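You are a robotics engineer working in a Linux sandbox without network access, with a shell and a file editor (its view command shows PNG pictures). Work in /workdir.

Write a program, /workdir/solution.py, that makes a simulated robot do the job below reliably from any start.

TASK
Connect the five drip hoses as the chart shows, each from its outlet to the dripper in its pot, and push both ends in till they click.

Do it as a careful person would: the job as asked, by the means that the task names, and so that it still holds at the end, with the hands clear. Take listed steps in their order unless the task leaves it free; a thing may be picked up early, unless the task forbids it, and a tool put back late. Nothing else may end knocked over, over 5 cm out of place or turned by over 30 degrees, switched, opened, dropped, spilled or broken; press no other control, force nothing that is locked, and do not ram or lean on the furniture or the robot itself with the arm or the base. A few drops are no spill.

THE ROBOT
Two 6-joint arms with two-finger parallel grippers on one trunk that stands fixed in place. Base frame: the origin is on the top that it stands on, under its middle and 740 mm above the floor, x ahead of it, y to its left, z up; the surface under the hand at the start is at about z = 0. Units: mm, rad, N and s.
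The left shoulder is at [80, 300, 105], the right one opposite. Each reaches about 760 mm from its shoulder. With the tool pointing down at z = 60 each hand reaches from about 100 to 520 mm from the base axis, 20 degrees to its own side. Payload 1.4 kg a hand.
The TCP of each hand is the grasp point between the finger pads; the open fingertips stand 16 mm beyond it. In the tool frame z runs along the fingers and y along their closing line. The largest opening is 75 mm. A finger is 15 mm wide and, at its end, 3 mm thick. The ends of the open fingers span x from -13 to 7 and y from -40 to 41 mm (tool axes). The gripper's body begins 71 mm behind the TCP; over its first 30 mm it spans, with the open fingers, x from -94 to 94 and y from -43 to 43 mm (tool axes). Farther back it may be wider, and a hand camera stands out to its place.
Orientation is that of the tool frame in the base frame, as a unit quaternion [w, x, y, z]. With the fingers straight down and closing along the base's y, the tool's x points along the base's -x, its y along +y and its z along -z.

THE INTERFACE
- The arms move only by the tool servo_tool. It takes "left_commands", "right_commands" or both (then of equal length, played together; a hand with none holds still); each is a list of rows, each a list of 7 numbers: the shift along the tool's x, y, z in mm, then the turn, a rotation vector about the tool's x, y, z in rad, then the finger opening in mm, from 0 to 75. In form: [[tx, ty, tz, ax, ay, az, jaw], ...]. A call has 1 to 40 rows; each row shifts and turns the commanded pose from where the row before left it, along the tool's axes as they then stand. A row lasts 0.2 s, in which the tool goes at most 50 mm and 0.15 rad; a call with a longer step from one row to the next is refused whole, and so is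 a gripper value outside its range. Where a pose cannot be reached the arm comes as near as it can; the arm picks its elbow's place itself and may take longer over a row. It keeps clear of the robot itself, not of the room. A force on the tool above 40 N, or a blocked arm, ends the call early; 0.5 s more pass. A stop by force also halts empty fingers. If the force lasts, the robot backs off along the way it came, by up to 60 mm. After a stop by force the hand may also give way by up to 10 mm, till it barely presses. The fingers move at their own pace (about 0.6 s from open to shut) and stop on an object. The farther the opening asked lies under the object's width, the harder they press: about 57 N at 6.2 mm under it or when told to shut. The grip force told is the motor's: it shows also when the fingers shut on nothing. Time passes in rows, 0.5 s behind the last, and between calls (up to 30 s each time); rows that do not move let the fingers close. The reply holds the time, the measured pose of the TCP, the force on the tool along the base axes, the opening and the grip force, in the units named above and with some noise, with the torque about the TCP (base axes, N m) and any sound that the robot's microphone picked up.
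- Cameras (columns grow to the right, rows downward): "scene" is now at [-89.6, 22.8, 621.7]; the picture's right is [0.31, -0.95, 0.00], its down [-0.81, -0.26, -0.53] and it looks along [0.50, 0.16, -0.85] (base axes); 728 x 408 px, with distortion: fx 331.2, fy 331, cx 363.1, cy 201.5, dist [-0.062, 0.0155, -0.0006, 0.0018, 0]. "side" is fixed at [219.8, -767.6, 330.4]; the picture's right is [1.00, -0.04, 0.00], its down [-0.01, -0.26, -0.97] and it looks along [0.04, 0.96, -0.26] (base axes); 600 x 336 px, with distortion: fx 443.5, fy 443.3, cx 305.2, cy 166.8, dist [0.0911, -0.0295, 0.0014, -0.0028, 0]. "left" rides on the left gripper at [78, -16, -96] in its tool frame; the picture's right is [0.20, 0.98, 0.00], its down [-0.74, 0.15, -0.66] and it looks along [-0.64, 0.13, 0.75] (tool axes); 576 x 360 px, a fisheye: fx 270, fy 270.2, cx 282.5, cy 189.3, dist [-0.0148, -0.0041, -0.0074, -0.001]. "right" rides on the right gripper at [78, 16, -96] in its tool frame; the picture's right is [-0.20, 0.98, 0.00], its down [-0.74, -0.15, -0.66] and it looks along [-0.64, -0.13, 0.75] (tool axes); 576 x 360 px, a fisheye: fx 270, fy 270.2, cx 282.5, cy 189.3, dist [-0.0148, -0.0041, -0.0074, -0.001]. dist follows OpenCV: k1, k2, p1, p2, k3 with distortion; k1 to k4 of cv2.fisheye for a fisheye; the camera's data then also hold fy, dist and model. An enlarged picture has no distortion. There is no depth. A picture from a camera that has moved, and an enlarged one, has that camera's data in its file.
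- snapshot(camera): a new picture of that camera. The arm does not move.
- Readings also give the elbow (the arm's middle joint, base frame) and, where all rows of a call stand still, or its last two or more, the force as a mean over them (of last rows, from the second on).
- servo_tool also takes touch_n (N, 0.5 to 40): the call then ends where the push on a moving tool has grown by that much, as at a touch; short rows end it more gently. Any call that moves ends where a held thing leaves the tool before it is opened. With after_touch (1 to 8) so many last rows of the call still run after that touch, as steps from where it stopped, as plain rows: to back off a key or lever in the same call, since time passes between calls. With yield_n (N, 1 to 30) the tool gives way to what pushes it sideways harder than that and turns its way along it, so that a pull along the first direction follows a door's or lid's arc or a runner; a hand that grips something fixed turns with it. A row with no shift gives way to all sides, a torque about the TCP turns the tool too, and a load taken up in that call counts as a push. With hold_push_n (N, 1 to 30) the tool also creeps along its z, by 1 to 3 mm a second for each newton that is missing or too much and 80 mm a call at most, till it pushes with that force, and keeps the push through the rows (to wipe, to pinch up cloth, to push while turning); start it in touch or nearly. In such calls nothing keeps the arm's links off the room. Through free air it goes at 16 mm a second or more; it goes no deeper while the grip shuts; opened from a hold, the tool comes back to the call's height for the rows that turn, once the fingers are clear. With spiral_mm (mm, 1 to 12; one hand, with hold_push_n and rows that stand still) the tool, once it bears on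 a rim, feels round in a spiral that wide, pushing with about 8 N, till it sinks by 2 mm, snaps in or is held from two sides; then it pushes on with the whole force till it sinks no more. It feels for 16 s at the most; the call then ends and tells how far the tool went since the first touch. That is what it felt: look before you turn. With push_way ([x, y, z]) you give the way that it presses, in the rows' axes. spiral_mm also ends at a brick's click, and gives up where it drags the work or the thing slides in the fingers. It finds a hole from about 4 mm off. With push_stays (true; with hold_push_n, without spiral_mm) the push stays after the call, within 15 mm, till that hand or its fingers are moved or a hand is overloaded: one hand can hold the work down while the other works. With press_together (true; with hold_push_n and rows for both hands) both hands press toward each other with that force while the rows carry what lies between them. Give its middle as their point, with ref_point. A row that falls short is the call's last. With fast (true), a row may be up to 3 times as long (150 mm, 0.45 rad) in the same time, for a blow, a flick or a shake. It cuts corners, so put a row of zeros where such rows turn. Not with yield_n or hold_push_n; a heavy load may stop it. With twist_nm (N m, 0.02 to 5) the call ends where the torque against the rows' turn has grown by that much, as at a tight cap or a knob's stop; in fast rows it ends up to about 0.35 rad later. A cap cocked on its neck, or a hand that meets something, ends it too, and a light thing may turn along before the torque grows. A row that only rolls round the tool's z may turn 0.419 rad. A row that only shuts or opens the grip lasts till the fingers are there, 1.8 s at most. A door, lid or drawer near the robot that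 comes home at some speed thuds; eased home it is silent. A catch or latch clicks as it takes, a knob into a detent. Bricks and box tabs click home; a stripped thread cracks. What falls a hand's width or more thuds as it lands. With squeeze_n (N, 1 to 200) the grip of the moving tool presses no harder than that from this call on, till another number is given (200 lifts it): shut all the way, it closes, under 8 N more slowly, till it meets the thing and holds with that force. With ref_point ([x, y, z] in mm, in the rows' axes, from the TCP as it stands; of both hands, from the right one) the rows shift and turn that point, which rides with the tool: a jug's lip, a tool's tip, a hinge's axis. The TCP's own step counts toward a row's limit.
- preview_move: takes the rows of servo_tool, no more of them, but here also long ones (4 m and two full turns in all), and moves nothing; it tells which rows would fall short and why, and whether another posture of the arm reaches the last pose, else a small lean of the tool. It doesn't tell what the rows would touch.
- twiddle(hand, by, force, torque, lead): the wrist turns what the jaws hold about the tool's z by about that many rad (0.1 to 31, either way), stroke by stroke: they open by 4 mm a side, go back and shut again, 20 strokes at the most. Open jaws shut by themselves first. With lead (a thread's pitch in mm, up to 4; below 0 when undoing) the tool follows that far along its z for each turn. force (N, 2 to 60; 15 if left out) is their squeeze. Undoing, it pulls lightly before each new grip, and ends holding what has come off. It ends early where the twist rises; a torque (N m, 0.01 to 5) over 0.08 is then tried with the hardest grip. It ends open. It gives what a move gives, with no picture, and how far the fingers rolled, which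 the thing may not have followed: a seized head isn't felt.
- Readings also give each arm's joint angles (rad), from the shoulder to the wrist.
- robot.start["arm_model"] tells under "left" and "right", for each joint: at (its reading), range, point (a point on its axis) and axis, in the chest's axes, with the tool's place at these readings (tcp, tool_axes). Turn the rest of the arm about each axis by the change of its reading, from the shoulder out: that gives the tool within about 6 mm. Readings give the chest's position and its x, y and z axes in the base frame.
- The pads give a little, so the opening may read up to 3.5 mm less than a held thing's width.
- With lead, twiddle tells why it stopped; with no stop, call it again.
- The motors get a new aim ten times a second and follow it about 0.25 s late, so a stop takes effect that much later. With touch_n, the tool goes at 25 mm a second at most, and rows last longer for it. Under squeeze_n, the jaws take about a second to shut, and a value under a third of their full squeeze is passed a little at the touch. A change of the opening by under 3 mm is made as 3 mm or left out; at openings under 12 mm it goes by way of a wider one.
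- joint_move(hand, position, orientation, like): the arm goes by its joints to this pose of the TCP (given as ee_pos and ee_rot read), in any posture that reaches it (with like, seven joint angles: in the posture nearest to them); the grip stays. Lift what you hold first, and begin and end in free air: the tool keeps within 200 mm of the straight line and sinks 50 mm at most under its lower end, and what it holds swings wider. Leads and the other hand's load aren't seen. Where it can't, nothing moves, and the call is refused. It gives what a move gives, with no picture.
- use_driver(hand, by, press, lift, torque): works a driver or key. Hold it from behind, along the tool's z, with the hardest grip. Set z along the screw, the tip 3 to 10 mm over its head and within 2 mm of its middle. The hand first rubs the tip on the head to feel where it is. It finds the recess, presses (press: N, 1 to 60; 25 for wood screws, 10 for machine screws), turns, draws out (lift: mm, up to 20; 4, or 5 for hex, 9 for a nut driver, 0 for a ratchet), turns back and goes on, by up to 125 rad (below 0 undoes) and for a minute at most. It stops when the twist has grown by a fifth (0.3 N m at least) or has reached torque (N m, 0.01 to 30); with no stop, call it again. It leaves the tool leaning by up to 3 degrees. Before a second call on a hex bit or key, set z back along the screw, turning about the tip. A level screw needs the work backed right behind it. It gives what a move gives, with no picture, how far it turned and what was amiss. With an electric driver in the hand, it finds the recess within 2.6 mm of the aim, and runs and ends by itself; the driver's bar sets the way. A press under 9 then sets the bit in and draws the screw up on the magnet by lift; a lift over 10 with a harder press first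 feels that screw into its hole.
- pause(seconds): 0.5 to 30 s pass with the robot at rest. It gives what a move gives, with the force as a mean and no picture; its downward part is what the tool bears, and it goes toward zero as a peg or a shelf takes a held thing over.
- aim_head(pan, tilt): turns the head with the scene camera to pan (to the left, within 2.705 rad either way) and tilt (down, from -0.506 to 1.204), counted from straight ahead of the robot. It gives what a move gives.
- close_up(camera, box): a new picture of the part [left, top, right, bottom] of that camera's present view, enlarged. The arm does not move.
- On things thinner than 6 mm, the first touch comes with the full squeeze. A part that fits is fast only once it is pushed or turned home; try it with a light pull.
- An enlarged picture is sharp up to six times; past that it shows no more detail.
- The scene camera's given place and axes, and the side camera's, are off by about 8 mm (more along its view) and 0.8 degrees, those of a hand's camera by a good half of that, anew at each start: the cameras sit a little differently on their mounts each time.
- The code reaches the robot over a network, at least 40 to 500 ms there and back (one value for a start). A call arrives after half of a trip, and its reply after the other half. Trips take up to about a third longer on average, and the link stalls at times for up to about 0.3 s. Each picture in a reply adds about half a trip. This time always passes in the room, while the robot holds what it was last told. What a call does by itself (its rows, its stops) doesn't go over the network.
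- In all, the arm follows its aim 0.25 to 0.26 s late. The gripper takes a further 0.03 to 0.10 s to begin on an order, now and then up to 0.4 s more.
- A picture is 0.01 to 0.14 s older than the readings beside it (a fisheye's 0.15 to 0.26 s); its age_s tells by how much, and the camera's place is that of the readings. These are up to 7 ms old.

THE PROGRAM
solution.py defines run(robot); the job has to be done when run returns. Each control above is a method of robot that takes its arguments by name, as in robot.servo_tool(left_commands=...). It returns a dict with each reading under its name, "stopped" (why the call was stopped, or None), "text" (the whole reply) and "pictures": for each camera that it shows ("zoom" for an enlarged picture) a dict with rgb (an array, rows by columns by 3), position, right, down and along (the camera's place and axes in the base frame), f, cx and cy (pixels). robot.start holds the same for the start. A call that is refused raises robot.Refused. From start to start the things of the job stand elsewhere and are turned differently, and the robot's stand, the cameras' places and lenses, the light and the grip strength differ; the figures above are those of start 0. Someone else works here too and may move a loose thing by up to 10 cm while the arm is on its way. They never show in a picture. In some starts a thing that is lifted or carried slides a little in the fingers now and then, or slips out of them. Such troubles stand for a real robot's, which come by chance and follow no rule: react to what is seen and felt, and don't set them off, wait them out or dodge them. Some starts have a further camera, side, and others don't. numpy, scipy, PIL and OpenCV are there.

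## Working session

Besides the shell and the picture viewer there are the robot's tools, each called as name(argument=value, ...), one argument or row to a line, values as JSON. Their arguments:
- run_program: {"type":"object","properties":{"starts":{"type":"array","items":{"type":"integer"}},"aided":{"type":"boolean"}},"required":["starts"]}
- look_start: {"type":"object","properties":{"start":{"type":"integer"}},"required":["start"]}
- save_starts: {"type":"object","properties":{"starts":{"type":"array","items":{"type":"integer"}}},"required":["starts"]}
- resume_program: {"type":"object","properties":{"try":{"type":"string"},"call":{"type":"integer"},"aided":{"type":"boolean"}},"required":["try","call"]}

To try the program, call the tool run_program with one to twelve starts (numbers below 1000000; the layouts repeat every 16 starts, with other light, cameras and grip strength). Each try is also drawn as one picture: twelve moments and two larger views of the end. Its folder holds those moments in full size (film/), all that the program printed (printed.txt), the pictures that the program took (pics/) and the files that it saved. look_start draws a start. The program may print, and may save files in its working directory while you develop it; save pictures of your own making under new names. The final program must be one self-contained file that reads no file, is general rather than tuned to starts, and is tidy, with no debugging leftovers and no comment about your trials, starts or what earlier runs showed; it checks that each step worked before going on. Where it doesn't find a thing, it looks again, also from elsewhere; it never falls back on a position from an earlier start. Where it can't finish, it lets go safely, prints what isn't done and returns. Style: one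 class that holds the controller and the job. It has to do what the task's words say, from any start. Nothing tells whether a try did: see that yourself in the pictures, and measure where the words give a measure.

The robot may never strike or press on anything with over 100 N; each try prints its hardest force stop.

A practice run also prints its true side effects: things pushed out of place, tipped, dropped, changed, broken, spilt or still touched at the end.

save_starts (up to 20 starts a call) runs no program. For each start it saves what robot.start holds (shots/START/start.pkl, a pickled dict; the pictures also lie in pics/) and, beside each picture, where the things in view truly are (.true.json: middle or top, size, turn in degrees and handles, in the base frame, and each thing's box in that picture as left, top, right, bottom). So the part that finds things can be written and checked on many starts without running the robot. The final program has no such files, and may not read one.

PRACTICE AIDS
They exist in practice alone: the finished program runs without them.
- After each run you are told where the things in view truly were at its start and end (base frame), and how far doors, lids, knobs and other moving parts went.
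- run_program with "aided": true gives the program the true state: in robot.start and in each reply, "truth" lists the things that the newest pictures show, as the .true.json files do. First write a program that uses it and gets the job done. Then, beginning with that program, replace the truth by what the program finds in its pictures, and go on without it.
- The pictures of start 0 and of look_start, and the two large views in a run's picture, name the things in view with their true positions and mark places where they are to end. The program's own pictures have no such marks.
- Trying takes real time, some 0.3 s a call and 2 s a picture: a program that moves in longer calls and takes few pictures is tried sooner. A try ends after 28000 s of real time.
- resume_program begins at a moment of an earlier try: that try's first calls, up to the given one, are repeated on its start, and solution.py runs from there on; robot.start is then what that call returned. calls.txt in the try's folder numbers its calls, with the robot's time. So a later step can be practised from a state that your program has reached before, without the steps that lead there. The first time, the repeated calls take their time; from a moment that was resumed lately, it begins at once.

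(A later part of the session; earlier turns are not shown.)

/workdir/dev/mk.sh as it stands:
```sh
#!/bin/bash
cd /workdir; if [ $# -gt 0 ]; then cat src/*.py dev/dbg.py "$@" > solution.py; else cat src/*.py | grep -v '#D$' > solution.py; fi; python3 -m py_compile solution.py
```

```bash
cd /workdir; sed -n 168,335p src/5_motion.py
```

```text
        for goal in np.clip(path, *(arm.limits + (0.004, -0.004)).T):
            fine = [forward(arm, q)[:2] for q in np.linspace(arm.command, goal, 5)]
            count = 4 * max(max(length(b - a) / 40, length(turn_vector(p.T @ q)) / 0.125)
                            for (a, p), (b, q) in zip(fine, fine[1:]))
            poses = [forward(arm, q)[:2] for q in np.linspace(arm.command, goal, int(count / pace) + 2)]
            rows += [row_between(*pair, arm.jaw) for pair in zip(poses, poses[1:])]
            arm.command = goal
        rows += [[0.0] * 6 + [arm.jaw]] * rest
        for first in range(0, len(rows), 40):
            self.reply = self.robot.servo_tool(**{arm.name + "_commands": rows[first:first + 40]})
            heard = str(self.reply.get("heard"))
            self.clicks += "snap" in heard or "click" in heard
            if self.reply["stopped"] or "as far as the arm can" in self.reply["text"]:
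                for halted in self.arms if self.reply["stopped"] else [arm]:
                    halted.command, halted.is_astray = self.joints(halted), not self.reply["stopped"]
                if may_stop or (not self.reply["stopped"] and self.strayed(arm, path[-1]) < 15):
                    return
                raise RuntimeError(f"the {arm.name} arm stopped: {self.reply['stopped'] or 'out of reach'}")

    def check_reach(self, arm, q):
        """Asks the robot whether it would let the arm go from here to the readings q."""
        row = row_between(forward(arm, arm.command)[:2], forward(arm, q)[:2], arm.jaw)
        if "fall short" in self.robot.preview_move(**{arm.name + "_commands": [row]})["text"]:
            raise RuntimeError(f"the {arm.name} arm does not get there")

    def follow(self, arm, path, **how):
        """Moves the joints through `path`, leading each by what its friction makes it lag."""
        if arm.is_astray or self.strayed(arm, arm.command) > 25:
            self.say('NOTE resync', self.joints(arm) - arm.command, self.strayed(arm, arm.command))  #D
            self.tie(arm, self.joints(arm))
        before = [self.joints(arm), *path[:-1]]
        self.command(arm, [q + FRICTION * np.tanh((q - last) / 0.005)
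                           for q, last in zip(path, before)], **how)

    def glide(self, arm, point, axes=None, at=np.zeros(3), **how):
        """Takes the tool's point `at` straight to `point`, turning evenly to `axes`."""
        place, now = self.pose(arm)
        start = place + now @ at
        twist = np.zeros(3) if axes is None else turn_vector(axes @ now.T)
        count = int(max(length(point - start) / 25, length(twist) / 0.08)) + 1
        self.follow(arm, [self.solve(arm, start + (point - start) * t, turn(twist * t) @ now, at)
                          for t in np.arange(1, count + 1) / count], **how)

    def travel(self, arm, goal, **how):
        """Goes by the joints to `goal`; where something holds the arm back, it returns the way it came."""
        if joint_room(arm, goal) < 0:
            raise RuntimeError("a pose is out of reach")
        way = self.route(arm, self.joints(arm), goal)
        try:
            self.follow(arm, way[1:], **how)
            off = length(self.pose(arm)[0] - self.pose(arm, goal)[0])
            self.strays.append(round(off, 1))  #D
            self.say('NOTE stray', self.joints(arm) - goal, off) if off > 12 else 0  #D
            if off > 45:
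                raise RuntimeError(f"the {arm.name} arm was held back")
        except RuntimeError:
            self.catches.append(self.pose(arm)[0])
            legs = [length(np.linspace(*leg, 20) - self.joints(arm)).min() for leg in zip(way, way[1:])]
            self.follow(arm, way[np.argmin(legs)::-1], pace=0.6)
            raise
        if off > 12:
            self.tie(arm, goal)

    def route(self, arm, start, goal):
        """The readings to go through from `start` to `goal`, so as to keep clearest of everything."""
        outs, ins = ([(self.hazard(arm, q, via), via) for via in retreats(arm, q)] for q in (start, goal))
        pairs = [(out + into, first, last) for out, first in outs for into, last in ins]
        least, way = np.inf, None
        for hazard, first, last in sorted(pairs, key=lambda pair: pair[0]):
            hazard += self.hazard(arm, first, last) if hazard < least else 0
            if hazard < least:
                least, way = hazard, [start, first, last, goal]
        return way

    def hazard(self, arm, first, last):
        """The length of the way between two readings, each mm weighed by what the arm may meet there."""
        span = length((last - first) * (350, 350, 300, 200, 150, 80))
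        weights = []
        for q in np.linspace(first, last, 2 * int(span / 50) + 3)[1::2]:
            balls = arm_shape(arm, q, arm.jaw)
            tip, hard = balls[0, :3], min(self.clearance(balls), self.own_room(arm, q, balls))
            weight = 1 + max(30 - hard, 0) ** 2 / 2 + max(20 - self.clearance(balls, wide=True), 0)
            if self.manifold:                          # plugged hoses loop anywhere behind its front
                back = self.from_manifold(balls[:, :3])[:, 1]
                weight += max((np.minimum(back + 60, LOOP_Z - balls[:, 2]) + balls[:, 3]).max(), 0) / 2
            weight += sum(max(120 - length(tip - place), 0) for place in self.catches)
            if arm.held:                               # the hose is neither hoisted nor pulled taut
                stretch = max((length(tip - place) for place in arm.held.fixed), default=0)
                weight += max(tip[2] - 190, 0) + 5 * max(stretch - 0.85 * arm.held.run, 0)
            weights.append(weight)
        return span * np.mean(weights)

    def strayed(self, arm, q):
        """How far the tool is from where it would be at q, with 0.1 rad counting as 20 mm."""
        (place, axes), (goal, turned) = self.pose(arm), self.pose(arm, q)
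        return max(length(goal - place), 200 * length(turn_vector(axes.T @ turned)))

    def tie(self, arm, q):
        """Sets the command outright to q, close by: the rows only ever shift it, so it may stray."""
        place, axes = forward(arm, q)[:2]
        try:
            self.reply = self.robot.joint_move(
                hand=arm.name, position=place.tolist(), like=np.insert(q, 2, 0).tolist(),
                orientation=np.roll(Rotation.from_matrix(axes).as_quat(), 1).tolist())
            arm.command, arm.is_astray = q, False
        except self.robot.Refused:
            arm.command = self.joints(arm)

    def landing(self, arm, q, at, z):
        """Where the tool's point `at` gets to height z by the shoulder alone, and the readings there."""
        q = q.copy()
        for _ in range(3):
            place, axes, joints, directions = truly(arm, q)
            point = place + axes @ at
            q[1] += (z - point[2]) / np.cross(directions[1], point - joints[1])[2]
        return point, q

    def trim(self, arm, at, goal, within=0.6):
        """Turns the wrist till the shoulder alone would land the tool's point `at` on `goal`.

        The big joints stick and slip by several millimetres, so they rest in the meantime.
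        """
        for _ in range(6):
            q = self.joints(arm)
            point, landed = self.landing(arm, q, at, goal[2])
            miss = (goal - point)[:2]
            if length(miss) < within:
                return
            effects = []
            for nudge in np.eye(6)[3:] * 0.01:
                moved, other = self.landing(arm, q + nudge, at, goal[2])
                effects.append([*(moved - point)[:2] * 100, (other - landed)[1] * 3000])
            terms = np.vstack([np.transpose(effects), np.diag([10.0, 10.0, 12.0])])
            change = np.r_[0, 0, 0, np.linalg.lstsq(terms, np.r_[miss, np.zeros(4)], rcond=None)[0]]
            way = np.sign(change) * (abs(change) > 0.0012)
            lead = way * np.maximum(way * (arm.command - q), 0.8 * FRICTION)
            self.command(arm, [np.where(way != 0, q + lead + 0.8 * change, arm.command)])

    def lower(self, arm, at, z):
        """Lets the tool's point `at` down to height z by the shoulder alone."""
        q = self.joints(arm)
        self.command(arm, [q])
        self.command(arm, [self.landing(arm, q, at, z)[1] + FRICTION * np.eye(6)[1]], pace=0.15)

    def press(self, arm, q, at, forces):
        """Applies these forces in turn with the tool's point `at`, which rests at the readings q."""
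        path = [q + joint_load(arm, q, force, at) / STIFFNESS for force in forces]
        self.command(arm, path, pace=0.6, may_stop=True)

    def relax(self, arm):
        """Takes all push off the joints."""
        self.command(arm, [self.joints(arm)], pace=0.6)

    def grip(self, arm, jaw):
        """Opens or shuts the fingers where they are, and gives their opening."""
        for _ in range(3):                             # a thing that rolls in the fingers stops the call
            self.command(arm, [arm.command], jaw=jaw, rest=2 if jaw > PINCH else 4, may_stop=True)
            if not self.reply["stopped"]:
                break
        return self.opening(arm)

    def back_off(self, arm):
        """Takes the hand out of the work along its way out, as far as the joints allow."""
        place, axes = self.pose(arm)
        corners, arm.way_out = [np.zeros(3), *arm.way_out], []
        path = [self.solve(arm, place + shift, axes) for first, last in zip(corners, corners[1:])
                for shift in np.linspace(first, last, 4)[1:]]
        path = list(itertools.takewhile(lambda q: joint_room(arm, q) > 0, path))
```

```bash
cd /workdir; sed -n 1,330p src/6_job.py
```

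```text
    def scan(self, closely=False):
        """Maps the table with the head, or also with the hands, and finds the connectors on it."""
        self.find_manifold()
        grids = [grid_round(np.array([270, 245.5 * side, BODY_RADIUS]), (230, 245), 1.0)
                 for side in (-1, 1)]
        views = [self.look(self.head, [(x, side * y, 0) for x in (40, 480) for y in (-20, 470)])
                 for side in (-1, 1)]
        halves = [tint_maps(view, grid, self.bodies()) for view, grid in zip(views, grids)]
        self.grid = np.hstack(grids)
        self.maps = {name: np.hstack([half[name] for half in halves]) for name in TINTS}
        layers = [self.maps, *(self.overfly() if closely else ())]
        for hose in self.hoses:
            found = []
            for maps in layers:
                for end in find_ends(maps, self.grid, hose.colour):
                    end.hemmed = clutter(maps, self.grid, end, 22) > 30 or self.is_walled(end)
                    end.free = not end.hemmed and bool(self.grips(hose, end, 0))
                    found.append(end)
            found = distinct(found)
            if sum(end.score > SURE for end in found) > len(unplugged(hose)):
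                self.check_sockets(hose.sockets)
            hose.ends = found[:len(unplugged(hose))]
            hose.pieces = find_pieces(self.maps, self.grid, hose.colour) if unplugged(hose) else []
            if not hose.is_clear:
                hose.snag = self.find_snag(hose)
                hose.is_clear = hose.snag is None
                self.say('NOTE snag', hose.colour, hose.snag) if hose.snag is not None else 0  #D
        for hose in self.hoses:
            hose.rank = self.rank(hose)
            self.say(hose.colour, hose.rank, [(*np.int32(e.middle[:2]).tolist(), round(e.azimuth / DEG), round(float(e.score), 2), int(clutter(self.maps, self.grid, e, 22))) for e in hose.ends])  #D

    def is_walled(self, thing):
        """Whether a finger beside this connector or piece would come down on the manifold or a pot."""
        place, ahead = thing.middle * FLAT + UP, level(thing.azimuth)
        beside = np.cross(UP, ahead) * (thing.width / 2 + 12)
        balls = [(*place + along * ahead + side * beside, 0) for along in (-9, 9) for side in (-1, 1)]
        return self.clearance(np.array(balls)) < 0

    def rank(self, hose):
        """How late to begin a hose: the topmost first, and before them a snagged one and its neighbours."""
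        if hose.snag is not None:
            return -1000
        is_in_the_way = any(lies_near(hose, other.snag, 55) for other in self.hoses if other.snag is not None)
        cover = covered(self.maps, self.grid, hose.ends) if len(unplugged(hose)) == 2 and hose.ends else 0
        return cover - 2000 * (is_in_the_way and cover < 10)

    def is_barbed(self, hose, end):
        """Whether the hose would wedge under another's pin if this end were carried to the manifold."""
        others = [other for neighbour in self.hoses if neighbour is not hose for other in neighbour.ends]
        return any(level(other.azimuth) @ (end.middle - other.middle) > 0
                   and lies_near(hose, other.middle + PIN_TIP * level(other.azimuth) - (6, 0, 0), 8)
                   for other in others)

    def find_snag(self, hose):
        """The place from which this hose runs deepest in under the manifold, or None."""
        snags = {}
        for piece in hose.pieces if len(unplugged(hose)) == 2 else ():
            own, *ahead = self.from_manifold(piece.middle + np.outer((0, -45, 45), level(piece.azimuth)))
            for along, back, _ in ahead:
                if abs(along) < 137 and -30 < back < 15 and own[1] < 15:
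                    snags[back] = piece.middle
        return snags[max(snags)] if snags else None

    def overfly(self):
        """Maps of the table as the hand cameras see it from above."""
        for arm in self.arms:
            for x, y, heading in SEARCH_POSES:
                q = inverse(arm, np.array([x, arm.side * y, 120.0]), plugging(arm.side * heading * DEG, 0.1))
                if self.room(arm, q, 75, wide=True) > 10:
                    self.travel(arm, q, jaw=75, rest=1)
                    yield tint_maps(self.look(arm), self.grid, self.bodies())
            self.park(arm)

    def check_sockets(self, sockets):
        """Takes a socket for unplugged again if the head sees the ring round its hole."""
        for socket in sockets:
            if socket.plugged:
                view = self.look(self.head, socket.place + 50 * CUBE)
                self.say('ring', socket.name, '%.2f' % find_ring(view, socket.place, 8)[1])  #D
                if find_ring(view, socket.place, 8)[1] > 0.7:
                    print(f"The hose has come out of {socket.name}.")
                    socket.plugged = False

    # ------------------------------------------------------------------ choosing the next step

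    def leeway(self, arm, middle, azimuth, angle):
        """The mm of room and reach that the hand has to spare to take what lies there at this angle."""
        spare = np.inf
        for rise, jaw in ((0, JAW), (HOVER, WIDE_JAW)):
            q = self.solve(arm, middle + rise * UP, picking(azimuth, angle), GRASP)
            spare = min(spare, 200 * (joint_room(arm, q) - 0.05), self.room(arm, q, jaw, tips=False))
        return spare

    def pushing(self, socket, heading):
        """The tool's axes to push a connector home; where both arms are far, the fingers point out more."""
        beyond = min(length((socket.place - arm.base) * FLAT) for arm in self.arms) - 510
        return plugging(heading, STEEP + 0.25 * np.clip(beyond, 0, 50) * DEG)

    def best_heading(self, arm, socket):
        """The heading along which this arm best plugs into the socket, or None."""
        others = [other.place for other in self.sockets() if other.taken and other is not socket]
        costs = {}
        for heading in np.arange(-70, 71, 10) * DEG:
            lean, steep = plugging(heading, LEAN), self.pushing(socket, heading)
            poses = [self.solve(arm, socket.place + (PIN_TIP + gap) * UP - back * level(heading), axes, GRASP)
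                     for gap, back, axes in ((65, 35, lean), (-7, 0, lean), (-7, 0, steep), (28, 45, steep))]
            if min(joint_room(arm, q) for q in poses) < 0.08:
                continue
            room = min(self.room(arm, q, 12, tips=False, without=socket) for q in poses)
            sight = socket.place - np.outer(np.arange(20, 160, 5), level(heading))
            beside = min((length((sight - place) * FLAT).min() for place in others), default=30)
            failures = sum(name == arm.name and abs(heading - tried) < 0.3 for name, tried in socket.failed)
            if room > 2:
                own = min(self.own_room(arm, q, arm_shape(arm, q, 12)) for q in poses[:2])
                costs[heading] = (abs(heading + arm.side * 0.2) + 0.08 * max(10 - room, 0) + 0.5 * failures
                                  + 0.04 * max(55 - own, 0) + 0.04 * max(22 - beside, 0))
        return min(costs, key=costs.get, default=None)

    def ways_to(self, sockets):
        """Each arm that can work at one of these sockets, with the socket and a heading."""
        ways = [(arm, socket, self.best_heading(arm, socket)) for socket in sockets for arm in self.arms]
        return [way for way in ways if way[2] is not None]

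    @staticmethod
    def is_awkward(hose, end, angle, daring):
        """Whether to leave a connector be for now: it was missed there, or it isn't free.

        One that is hemmed in is by turns drawn out by its hose and picked out from straight above.
        """
        hemmed = end.hemmed * (2 if angle == LEAN else hose.draws % 2 == 0)
        return max(misses(hose, end, angle), hemmed, hose.snag is not None and hose.lifts < 3) > daring

    def next_plug(self, hoses, daring):
        """The best step that plugs an end in as things lie, or None."""
        options = []
        for hose in hoses:
            ways = self.ways_to(unplugged(hose))
            takes = [(None, *way) for way in ways if way[1].taken]
            takes = takes or [(end, *way) for end in hose.ends for way in ways
                              if self.leeway(way[0], end.middle, end.azimuth, LEAN) > LEAST_LEEWAY[daring]]
            for end, arm, socket, heading in takes:
                is_first = end and len(unplugged(hose)) == 2
                if end and self.is_awkward(hose, end, LEAN, daring):
                    continue
                if is_first and not (daring or hose.draws > 2 or any(
                        other.free for other in hose.ends if other is not end)):
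                    continue                           # the other end is easier to get out beforehand
                if is_first and not daring and self.is_barbed(hose, end):
                    continue
                cost = (2 * hose.setbacks + sum(name == arm.name for name, _ in socket.failed)
                        + max(length((socket.place - arm.base) * FLAT) - 420, 0) / 100)
                if is_first:
                    drag = max((length(other.middle - socket.place) - 340
                                for other in hose.ends if other is not end), default=100)
                    follows = [other for other, _, second, _ in takes
                               if other is not end and second is not socket]
                    cost += (1.5 + 1.5 * bool(socket.pot) + 2 * (not follows) + max(drag, 0) / 200
                             + any(other.hemmed for other in follows) - end.middle[0] / 1000)
                options.append(Bag(cost=cost, hose=hose, arm=arm, act=self.plug, daring=daring,
                                   thing=end, socket=socket, heading=heading))
        return min(options, key=lambda option: option.cost, default=None)

    def grips(self, hose, thing, daring):
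        """The ways to take this from above, the best first; after each miss another comes first."""
        grips = [Bag(arm=arm, flip=flip, angle=angle,
                     spare=self.leeway(arm, thing.middle, thing.azimuth + flip, angle))
                 for arm in self.arms for flip in (0, np.pi) for angle in (SQUARE, PAST_SQUARE)]
        grips = [grip for grip in grips if grip.spare > LEAST_LEEWAY[daring]]
        grips.sort(key=lambda grip: length(thing.middle - grip.arm.base) / 100 - min(grip.spare, 15)
                   + 3 * (grip.angle != SQUARE))
        first = misses(hose, thing, SQUARE) % max(len(grips), 1)
        return grips[first:] + grips[:first]

    def moving(self, hose, thing, grips, place, azimuth, daring):
        """The step that lays a connector or piece there, by the first of the grips that can; or None."""
        for grip in grips:
            if self.leeway(grip.arm, place, azimuth + grip.flip, grip.angle) > 10:
                return Bag(act=self.move, hose=hose, thing=thing, place=place, azimuth=azimuth,
                           daring=daring, **vars(grip))
        return None

    def free_space(self, hose, places, azimuths):
        """How far from all else the ends of this one would lie in these poses."""
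        litter = np.max([self.maps[name] for name in CHART_BARS if name != hose.colour], 0)
        bare = np.uint8(blur(litter, 1.5) < 0.5)
        for corners in self.bodies():
            cv2.fillConvexPoly(bare, cv2.convexHull(np.int32((corners - self.grid[0, 0])[:, [1, 0]])), 0)
        free = cv2.distanceTransform(bare, cv2.DIST_L2, 5)
        return laid_on(free, *(places - self.grid[0, 0]).T[:2], azimuths, [10, -10, -30], [0] * 3).min(1)

    def spots(self, hose, end):
        """Places and azimuths to lay this connector at, the best first."""
        fixed = fixed_ends(hose)
        others = [other.middle for other in hose.ends if other is not end]
        root = (fixed + others + [end.middle - HOSE_LENGTH * level(end.azimuth)])[0] * FLAT
        places = np.repeat(self.grid[70:340:15, 110:-110:15].reshape(-1, 3), 5, 0)
        bends = np.resize([0, -0.4, 0.4, -0.8, 0.8], len(places))
        azimuths, span = azimuth_of((places - root).T) + bends, length(places - root)
        costs = (length(places - end.middle) / 150 + 2 * abs(bends)
                 + 0.2 * np.maximum(32 - self.free_space(hose, places, azimuths), 0)
                 + abs(span - (TETHER - 25 if fixed else HOSE_LENGTH) + 20 * len(hose.laid)) / 60
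                 + 3 * sum(length(places - place) < 40 for place in hose.laid))
        usable = [i for i in np.argsort(costs) if span[i] < TETHER or not fixed]
        return [(places[i], azimuths[i]) for i in usable[:500]]

    def next_move(self, hoses, daring):
        """A step that lays a connector where it can be taken for plugging, or None."""
        for hose in movable(hoses, daring):
            arms = {arm.name: arm for arm, _, _ in self.ways_to(unplugged(hose))}.values()
            for end in hose.ends:
                is_ready = not self.is_awkward(hose, end, LEAN, daring) and any(
                    self.leeway(arm, end.middle, end.azimuth, LEAN) > LEAST_LEEWAY[daring] for arm in arms)
                if is_ready or self.is_awkward(hose, end, SQUARE, daring):
                    continue
                grips = self.grips(hose, end, daring)
                for place, azimuth in self.spots(hose, end) if grips else ():
                    is_handy = any(all(self.leeway(arm, place, azimuth + off, LEAN) > 7
                                       for off in (0, -0.3, 0.3)) for arm in arms)
                    step = is_handy and self.moving(hose, end, grips, place, azimuth, daring)
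                    if step:
                        return step
        return None

    def handles(self, hose):
        """Pieces to draw this hose by, each turned to the place of what is to come free."""
        if hose.snag is not None:
            for piece in sorted(hose.pieces, key=lambda piece: abs(length(piece.middle - hose.snag) - 55)):
                piece.azimuth += np.pi * (level(piece.azimuth) @ (hose.snag - piece.middle) < 0)
                yield piece, hose.snag
        elif hose.pieces:
            free = [end for end in hose.ends if end.free]
            roots = fixed_ends(hose) or [thing.middle for thing in free or hose.ends or hose.pieces]
            lying = [piece for piece in hose.pieces
                     if not fixed_ends(hose) or self.from_manifold(piece.middle)[1] < -35]
            for piece in traced(lying, roots[hose.draws % len(roots)])[::-1]:
                yield piece, piece.middle + np.clip(HOSE_LENGTH - piece.run, 50, 150) * level(piece.azimuth)

    def draws(self, hose, daring):
        """The steps that would draw this hose into the open by a piece of it, the best first."""
        fixed = fixed_ends(hose)
        places = self.grid[90:250:15, 260:-260:15].reshape(-1, 3)
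        for piece, stuck in self.handles(hose):
            if (clutter(self.maps, self.grid, piece, 9) > 8 or misses(hose, piece, SQUARE) > daring
                    or self.is_walled(piece)
                    or any(lies_near(other, piece.middle, 13) for other in self.hoses if other is not hose)
                    or any(length(piece.middle - end.middle) < 35 for end in hose.ends)):
                continue
            beyond = length(stuck - piece.middle)
            trailing, drawn = azimuth_of((stuck - places).T), length(places - stuck) - beyond
            if hose.snag is None:
                free = self.free_space(hose, places + beyond * level(trailing), trailing)
                costs = abs(drawn - 120) / 30 + 0.15 * np.maximum(30 - free, 0)
            else:                                      # half along the hose, half toward the robot
                costs = abs(drawn - 90) / 30 + 3 * abs(trailing - azimuth_of(stuck - piece.middle) / 2)
            usable = [i for i in np.argsort(costs) if drawn[i] > 40
                      and all(length(places[i] - place) < piece.run for place in fixed)]
            for i, grip in itertools.product(usable[:60], self.grips(hose, piece, daring)):
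                step = self.moving(hose, piece, [grip], places[i], trailing[i], 1)
                if step:
                    yield step

    def next_draw(self, hoses, daring):
        """A step that draws a hose into the open where it is hemmed in or hidden, or None."""
        return next((step for hose in movable(hoses, daring) if hose.snag is None
                     for step in self.draws(hose, daring)), None)

    def next_freeing(self, hoses, daring):
        """A step that gets a hose out from under the manifold, with a hand to lift that, or None."""
        for hose in movable(hoses, daring):
            if hose.snag is not None and hose.lifts < 3:
                lifts = sorted(self.ways_to(self.outlets), key=lambda way: length(way[1].place - hose.snag))
                for step in self.draws(hose, daring):
                    for arm, outlet, heading in lifts:
                        if arm is not step.arm and self.fits_beside(step, arm, outlet, heading):
                            step.act, step.lift = self.free, (arm, outlet, heading)
                            return step
        return None

    def fits_beside(self, step, arm, outlet, heading):
        """Whether there is room for the step while the other arm holds this outlet."""
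        arm.stay = arm_shape(arm, self.solve(arm, outlet.place, self.pushing(outlet, heading), GRASP), JAW)
        spare = min(self.leeway(step.arm, step.thing.middle, step.thing.azimuth + step.flip, step.angle),
                    self.leeway(step.arm, step.place, step.azimuth + step.flip, step.angle))
        arm.stay = None
        return spare > LEAST_LEEWAY[step.daring]

    # ------------------------------------------------------------------ picking up and laying down

    def hover(self, step, angle, flip):
        """Finds the step's connector or piece anew from just above it; tells also if it is hemmed in."""
        arm, thing, is_piece = step.arm, step.thing, step.thing.width == HOSE_WIDTH
        for _ in range(3):
            q = self.solve(arm, thing.middle + HOVER * UP, picking(thing.azimuth + flip, angle), GRASP)
            self.travel(arm, q, jaw=WIDE_JAW, rest=1)
            grid = grid_round(thing.middle, 60, 1.0)
            self.tag = 'pick'  #D
            maps = tint_maps(self.look(arm), grid, self.bodies())
            found = [other for other in (find_pieces if is_piece else find_ends)(maps, grid, thing.colour)
                     if other.score > SURE
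                     or (thing.score > SURE and length(other.middle - thing.middle) < 10)]
            if not found:
                raise RuntimeError("it is not where it was seen")
            costs = [length(other.middle - thing.middle) for other in found]
            if is_piece:                               # away from crossings, where both hoses get pinched
                costs = [cost + clutter(maps, grid, piece, 22, 22, halo=()) / 2 + 150 * self.is_walled(piece)
                         for cost, piece in zip(costs, found)]
            last, thing = thing, found[np.argmin(costs)]
            if is_piece:
                thing.azimuth += np.pi * (np.cos(thing.azimuth - last.azimuth) < 0)
            self.say('seen', thing.middle - last.middle, '%.1f %.2f' % ((thing.azimuth - last.azimuth) / DEG, thing.score), 'clutter', clutter(maps, grid, thing, 22, halo=()))  #D
            if self.leeway(arm, thing.middle, thing.azimuth + flip, angle) < LEAST_LEEWAY[step.daring] - 4:
                raise RuntimeError("there is no room to take it")
            if length(thing.middle - last.middle) < 10 and np.cos(thing.azimuth - last.azimuth) > 0.98:
                break
        return thing, is_piece or clutter(maps, grid, thing, 22, halo=()) > 30 or self.is_walled(thing)

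    def take_up(self, step, angle, flip=0.0):
        """Takes the step's lying connector or piece of hose, with the fingers at this angle to it."""
        arm, hose = step.arm, step.hose
        hose.misses.append((step.thing.middle, angle))
        thing, is_hemmed = self.hover(step, angle, flip)
        if is_hemmed and angle == LEAN and not step.daring:
            raise RuntimeError("something lies against it")
        axes = picking(thing.azimuth + flip, angle)
        self.check_reach(arm, self.solve(arm, thing.middle - 4 * UP, axes, GRASP))
        arm.way_out = [50 * UP]
        jaw, within = (NARROW_JAW, 0.7) if is_hemmed else (JAW, 1.2)
        self.glide(arm, thing.middle + 14 * UP, axes, GRASP, jaw=jaw, pace=0.5, rest=1)
        self.trim(arm, GRASP, thing.middle, within)
        self.lower(arm, GRASP, -2.5 if angle == SQUARE else 1.0 if angle == LEAN else 0.0)
```

```bash
cd /workdir; sed -n 331,650p src/6_job.py
```

```text
        self.note(arm, 'down', thing.middle)  #D
        shut = PINCH if thing.width == HOSE_WIDTH else 0.0
        width = self.grip(arm, shut)
        self.note(arm, 'shut %s' % self.reply[arm.name + '_grasp_force'], thing.middle)  #D
        if not -2.5 < width - thing.width < (0.6 if angle == LEAN else 2.5):
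            raise RuntimeError("it was not taken cleanly")
        arm.held = Bag(place=thing.middle, axes=axes, least=shut + (width - shut) / 3,
                       run=step.thing.run, fixed=fixed_ends(hose))
        self.back_off(arm)
        self.check_grip(arm)
        hose.misses.pop()

    def check_grip(self, arm):
        if self.opening(arm) < arm.held.least:
            arm.held = None
            raise RuntimeError(f"it slipped out of the {arm.name} hand")

    def lay_down(self, arm, place, axes, approach=np.zeros(3)):
        """Lays what the hand holds on the table, coming from `approach` off the place."""
        self.travel(arm, self.solve(arm, place + approach + 35 * UP, axes, GRASP), pace=0.7)
        arm.way_out = [60 * UP]
        self.glide(arm, place + 12 * UP, axes, GRASP, pace=0.6)
        self.lower(arm, GRASP, BODY_RADIUS - 1)
        arm.held = None
        self.grip(arm, JAW)

    def move(self, step):
        """Lays a connector or piece elsewhere, the last stretch so that what trails lies straight."""
        arm, azimuth, is_piece = step.arm, step.azimuth + step.flip, step.thing.width == HOSE_WIDTH
        step.hose.setbacks += 0.3
        step.hose.draws += is_piece or step.thing.hemmed
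        self.take_up(step, step.angle, step.flip)
        step.hose.laid.append(step.place)
        approach = level(step.azimuth) * (40 if is_piece else -50)
        if self.leeway(arm, step.place + approach, azimuth, step.angle) < 2:
            approach = np.zeros(3)
        self.lay_down(arm, step.place, picking(azimuth, step.angle), approach)

    def free(self, step):
        """Draws a hose out from under the manifold while the other hand lifts that by an outlet."""
        arm, outlet, heading = step.lift
        step.hose.lifts += 1
        self.come_to(arm, outlet, heading)
        hold = outlet.place - 6 * UP
        self.glide(arm, hold + 16 * UP, self.pushing(outlet, heading), GRASP, pace=0.6, rest=1)
        arm.way_out = [40 * UP, 80 * UP - 80 * level(heading)]
        self.trim(arm, GRASP, hold, 1.2)
        self.lower(arm, GRASP, hold[2])
        self.note(arm, 'hold', hold)  #D
        if self.grip(arm, 0) < SOCKET_RADIUS:
            raise RuntimeError(f"{outlet.name} was missed")
        resting, (place, axes) = self.joints(arm), self.pose(arm)
        try:
            for force in np.arange(6, 27, 2):
                self.press(arm, self.solve(arm, place + 18 * UP, axes), GRASP, [force * UP])
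                self.note(arm, 'lifting %d' % force, place + axes @ GRASP)  #D
                if self.pose(arm)[0][2] > place[2] + 14:
                    break
            if self.pose(arm)[0][2] < place[2] + 10 or self.opening(arm) < SOCKET_RADIUS:
                raise RuntimeError("the manifold could not be lifted")
            self.tag = 'lift'; self.look(self.head, hold + (120, 250, 0) * CUBE)  #D
            arm.stay = arm_shape(arm, self.joints(arm), JAW)
            self.move(step)
            self.note(arm, 'drawn', place + axes @ GRASP); self.tag = 'lift'; self.look(self.head, hold + (120, 250, 0) * CUBE)  #D
        finally:
            self.press(arm, resting, GRASP, np.outer(np.linspace(force, 0, 8), UP))
            self.note(arm, 'set down', place + axes @ GRASP)  #D

    # ------------------------------------------------------------------ plugging in

    def sight_pin(self, arm, view):
        """Finds the held pin anew in a close-up, and tells whether it showed.

        Distances along the view come from sizes and are less sure, so they are averaged.
        """
        self.check_grip(arm)
        held, (place, axes) = arm.held, self.pose(arm)
        tip, pin = place + axes @ held.tip, axes @ held.pin
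        for slid in (0, 7, -6):
            across, along, way, score = fit_pin(view, tip + slid * pin, pin)
            self.say('pin', slid, across @ axes, along @ axes, '%.2f' % score)  #D
            if score > (0.42 if slid else 0.33):
                anew = slid or not held.seen or length(across) > 0.8
                held.tip = held.tip + (slid * pin + across + along * (1 if anew else 0.3)) @ axes
                held.pin, held.seen = way @ axes, True
                return True
        return False

    def sight_socket(self, view, socket, first):
        """Corrects the socket's place by this close-up, and tells whether it showed."""
        if first:
            place, score = find_socket(view, socket.place, socket.height)
        else:
            across, along, score = fit_socket(view, socket.place, socket.height)
            place = socket.place + across + 0.6 * along
        self.say('socket', place - socket.place, '%.2f' % score)  #D
        if score > 0.3:
            socket.place = place
        return score > 0.3

    def sight(self, arm, socket, first=False):
        """Finds the held pin and the socket under it anew, and tells whether the socket showed."""
        place, axes = self.pose(arm)
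        view = self.look(arm, np.vstack([place + axes @ (arm.held.tip - 4 * arm.held.pin) + 14 * CUBE,
                                         socket.place - 7 * UP + (20 if first else 14) * CUBE]))
        self.sight_pin(arm, view)
        return self.sight_socket(view, socket, first)

    def bring(self, arm, socket, heading):
        """Brings the held pin upright over the socket, and finds them both there."""
        held, axes, ahead = arm.held, plugging(heading, LEAN), level(heading)
        held.pin, held.seen = np.array([np.sin(LEAN), 0, np.cos(LEAN)]), False
        held.tip = GRASP + PIN_TIP * held.pin
        place, now = self.pose(arm)
        self.tag = 'hand'  #D
        if not self.sight_pin(arm, self.look(arm, place + now @ held.tip + 17 * CUBE)):
            raise RuntimeError("its pin is not to be seen in the fingers")
        if (held.tip - GRASP) @ held.pin < PIN_TIP - 8.5:
            raise RuntimeError("it is held too near its pin")
        self.tag = 'set'  #D
        self.travel(arm, self.solve(arm, socket.place + 65 * UP - 35 * ahead, axes, held.tip))
        self.check_grip(arm)
        arm.way_out = [25 * UP, 140 * UP - 30 * ahead, 140 * UP - 110 * ahead]     # clear of the plants
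        for height, aside in ((40, 0), (28, 14), (28, -14)):
            place = socket.place + height * UP + aside * np.cross(UP, ahead)
            self.glide(arm, place, axes, held.tip, pace=0.6, rest=1)
            if self.sight(arm, socket, first=True):
                return
        raise RuntimeError(f"{socket.name} is not to be seen")

    def set_in(self, arm, socket, heading):
        """Sets the held pin into the mouth of the socket, where it stands by itself."""
        held = arm.held
        for beyond in (-0.5, -0.5, -2.0, 1.0, -0.5, -3.5, 2.5, -0.5):
            self.glide(arm, socket.place + 10 * UP, plugging(heading, LEAN), held.tip, pace=0.4, rest=1)
            for _ in range(3):
                self.sight(arm, socket)
                aim = socket.place + beyond * level(heading)
                miss = length(self.landing(arm, self.joints(arm), held.tip, aim[2])[0] - aim)
                self.trim(arm, held.tip, aim)
                if miss < 2.0:
                    break
            self.lower(arm, held.tip, socket.place[2] - 3)
            self.note(arm, 'lowered', socket.place, held.tip)  #D
            depth = self.work_in(arm, socket)
            if 1.2 < depth < 2.5:
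                depth = self.work_in(arm, socket)
            if depth > 1.9:
                socket.taken = True
                return
        raise RuntimeError(f"its pin did not go into {socket.name}")

    def work_in(self, arm, socket):
        """Circles on the socket, first lightly and then pressing; gives how deep the pin has sunk."""
        light = [size * level(i * np.pi / 4) - 3 * UP for i, size in enumerate(np.linspace(0.8, 1.8, 14))]
        firm = [1.5 * level(i * np.pi / 3) - 9 * UP for i in range(6)]
        self.press(arm, self.joints(arm), arm.held.tip, [*light, -6 * UP, *firm, -10 * UP, -10 * UP])
        self.relax(arm)
        place, axes = self.pose(arm)
        self.note(arm, 'worked', socket.place, arm.held.tip)  #D
        return (socket.place - place - axes @ arm.held.tip)[2]

    def come_to(self, arm, socket, heading):
        """Brings the open hand before a connector that stands in its socket."""
        place = socket.place + (PIN_TIP + 28) * UP - 45 * level(heading)
        self.travel(arm, self.solve(arm, place, self.pushing(socket, heading), GRASP), jaw=JAW + 6, rest=1)
        self.tag = 'again'  #D
        if not self.sight_socket(self.look(arm, socket.place - 5 * UP + 20 * CUBE), socket, True):
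            raise RuntimeError(f"{socket.name} is not to be seen")

    def push_home(self, step):
        """Grips the standing connector more from above, and pushes till it clicks.

        It leans a little as the hose pulls it and only goes home straight, so each push
        holds it at another lean.
        """
        arm, socket, ahead, clicks = step.arm, step.socket, level(step.heading), self.clicks
        self.glide(arm, socket.place + PIN_TIP * UP, self.pushing(socket, step.heading), GRASP, pace=0.6)
        self.note(arm, 'pivoted', socket.place + PIN_TIP * UP); self.tag = 'pivot'; self.look(arm, socket.place + 24 * CUBE); self.say('tilt', self.true(arm, False))  #D
        if self.grip(arm, 0) < 9:
            socket.taken = bool(step.thing)            # one that was just set in gets a second try
            raise RuntimeError(f"it was missed in {socket.name}")
        place, axes = self.pose(arm)
        mouth = place + axes @ GRASP - PIN_TIP * UP
        at = (mouth - place) @ axes
        for force, back, aside in PUSHES:
            leaning = turn((aside * ahead - back * np.cross(UP, ahead)) * DEG) @ axes
            q = self.solve(arm, mouth, leaning, at)
            if joint_room(arm, q) > 0.03:
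                self.press(arm, q, at, [-push * UP for push in (force, force, force, min(force, 18))])
            self.note(arm, 'push %d %g %g %s' % (force, back, aside, self.true(arm, force > 30)), mouth, at)  #D
            if self.clicks > clicks:
                return
            now, turned = self.pose(arm)
            if self.opening(arm) < 9 or length((now + turned @ at - mouth) * FLAT) > 15:
                break                                  # it has slipped, or the socket is dragged along
        raise RuntimeError(f"it did not click into {socket.name}")

    def plug(self, step):
        """Takes an end and sets it into its socket, unless it stands there, and clicks it in."""
        arm, socket, heading, clicks = step.arm, step.socket, step.heading, self.clicks
        if step.thing:
            self.take_up(step, LEAN)
        socket.failed.append((arm.name, heading))
        if step.thing:
            self.bring(arm, socket, heading)
            self.set_in(arm, socket, heading)
            arm.held = None
            self.grip(arm, JAW + 2)
        else:
            self.come_to(arm, socket, heading)
        arm.way_out = [28 * UP - 45 * level(heading), 70 * UP - 110 * level(heading)]
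        if self.clicks == clicks:
            self.push_home(step)
        socket.plugged = True
        for hose in self.hoses:
            hose.laid, hose.misses = [], hose.misses if hose is step.hose else []

    def lay_back(self, arm):
        self.back_off(arm)
        self.lay_down(arm, arm.held.place, arm.held.axes)

    def withdraw(self, arm):
        """Leaves the work: lays back what the hand holds, opens, backs away and parks."""
        self.relax(arm)
        if arm.held and self.opening(arm) > arm.held.least:
            any(self.attempt("Laying back", self.lay_back, arm) for _ in range(2))
        arm.held = None
        self.grip(arm, JAW + 2)
        self.back_off(arm)
        self.park(arm)

    def clear_away(self):
        """Withdraws both arms, one that stays at the manifold last; tells whether they are parked."""
        for arm in 3 * sorted(self.arms, key=lambda arm: arm.stay is not None):
            if not arm.parked:
                self.attempt("Backing away", self.withdraw, arm)
        return all(arm.parked for arm in self.arms)

    # ------------------------------------------------------------------ the job

    def turns(self):
        """Groups of hoses in the order in which to look for a step, each with how daring it may be.

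        A hose that is begun gets finished, and the topmost come next: else they loop round each other.
        """
        left = [hose for hose in self.hoses if unplugged(hose)]
        begun = [hose for hose in left if hose.setbacks < 2 and any(socket.taken for socket in hose.sockets)]
        waiting = [hose for hose in left if all(hose is not other for other in begun)]
        topmost = begun + [hose for hose in waiting if all(hose.rank <= other.rank + 1 for other in waiting)]
        return [(begun, 0), (topmost, 0), (topmost, 1), *((left, i) for i in range(len(LEAST_LEEWAY)))]

    def next_step(self):
        """Looks at the table and chooses what to do; None if nothing more can be done."""
        self.tag = 'table'  #D
        self.scan()
        looked_closely = False
        for hoses, daring in self.turns():
            step = self.next_freeing(hoses, daring) or self.next_plug(hoses, daring)
            if step and step.act == self.plug and step.socket.pot:
                self.find_pots([step.socket.pot])
                step = self.next_plug(hoses, daring)
            step = step or self.next_move(hoses, daring)
            if not (step or looked_closely) and any(len(hose.ends) < len(unplugged(hose)) for hose in hoses):
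                self.tag = 'fly'  #D
                self.scan(closely=True)
                looked_closely = True
                step = self.next_plug(hoses, daring) or self.next_move(hoses, daring)
            step = step or self.next_draw(hoses, daring)
            if step:
                return step
        return None

    def attempt(self, what, act, *arguments):
        """Does something that may fail, and tells whether it worked."""
        try:
            act(*arguments)
            return True
        except (RuntimeError, self.robot.Refused) as trouble:
            print(f"{what}: {trouble}.")
            self.say('FAIL', what, trouble)  #D
            return False

    def connect_all(self):
        for _ in range(40):
            self.dump()  #D
            if all(socket.plugged for socket in self.sockets()):
                self.tag = 'check'  #D
                self.check_sockets(self.sockets())
                if all(socket.plugged for socket in self.sockets()):
                    return
            step = self.next_step()
            if not step:
                return
            self.say('==', step.hose.colour, step.arm.name, *(('PLUG', step.socket.name, step.thing and step.thing.middle, round(step.heading / DEG)) if hasattr(step, 'socket') else ('MOVE', step.thing.middle, step.thing.width, step.place, round(step.azimuth / DEG))))  #D
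            if not self.attempt(f"The {step.hose.colour} hose", step.act, step):
                step.hose.setbacks += 1
            if not self.clear_away():
                return

    def run(self):
        if self.attempt("Looking round", self.survey):
            self.attempt("Connecting", self.connect_all)
        self.clear_away()
        self.tag = 'end'; self.look(self.head, self.manifold.place + (60, 0, 70) + (130, 300, 70) * CUBE)  #D
        if not self.hoses:
            print("Not done: no hose is connected.")
        for hose in self.hoses:
            for socket in unplugged(hose):
                print(f"Not done: the {hose.colour} hose is not clicked into {socket.name}.")


def run(robot):
    DripHoseJob(robot).run()
```

```bash
cd /workdir; dev/mk.sh dev/x7.py; cat dev/x7.py
```

```text
def run(robot):
    g=Dbg(robot)
    try: g.run()
    except Exception: g.say(traceback.format_exc()); print(traceback.format_exc()[-300:])
    g.dump()
```

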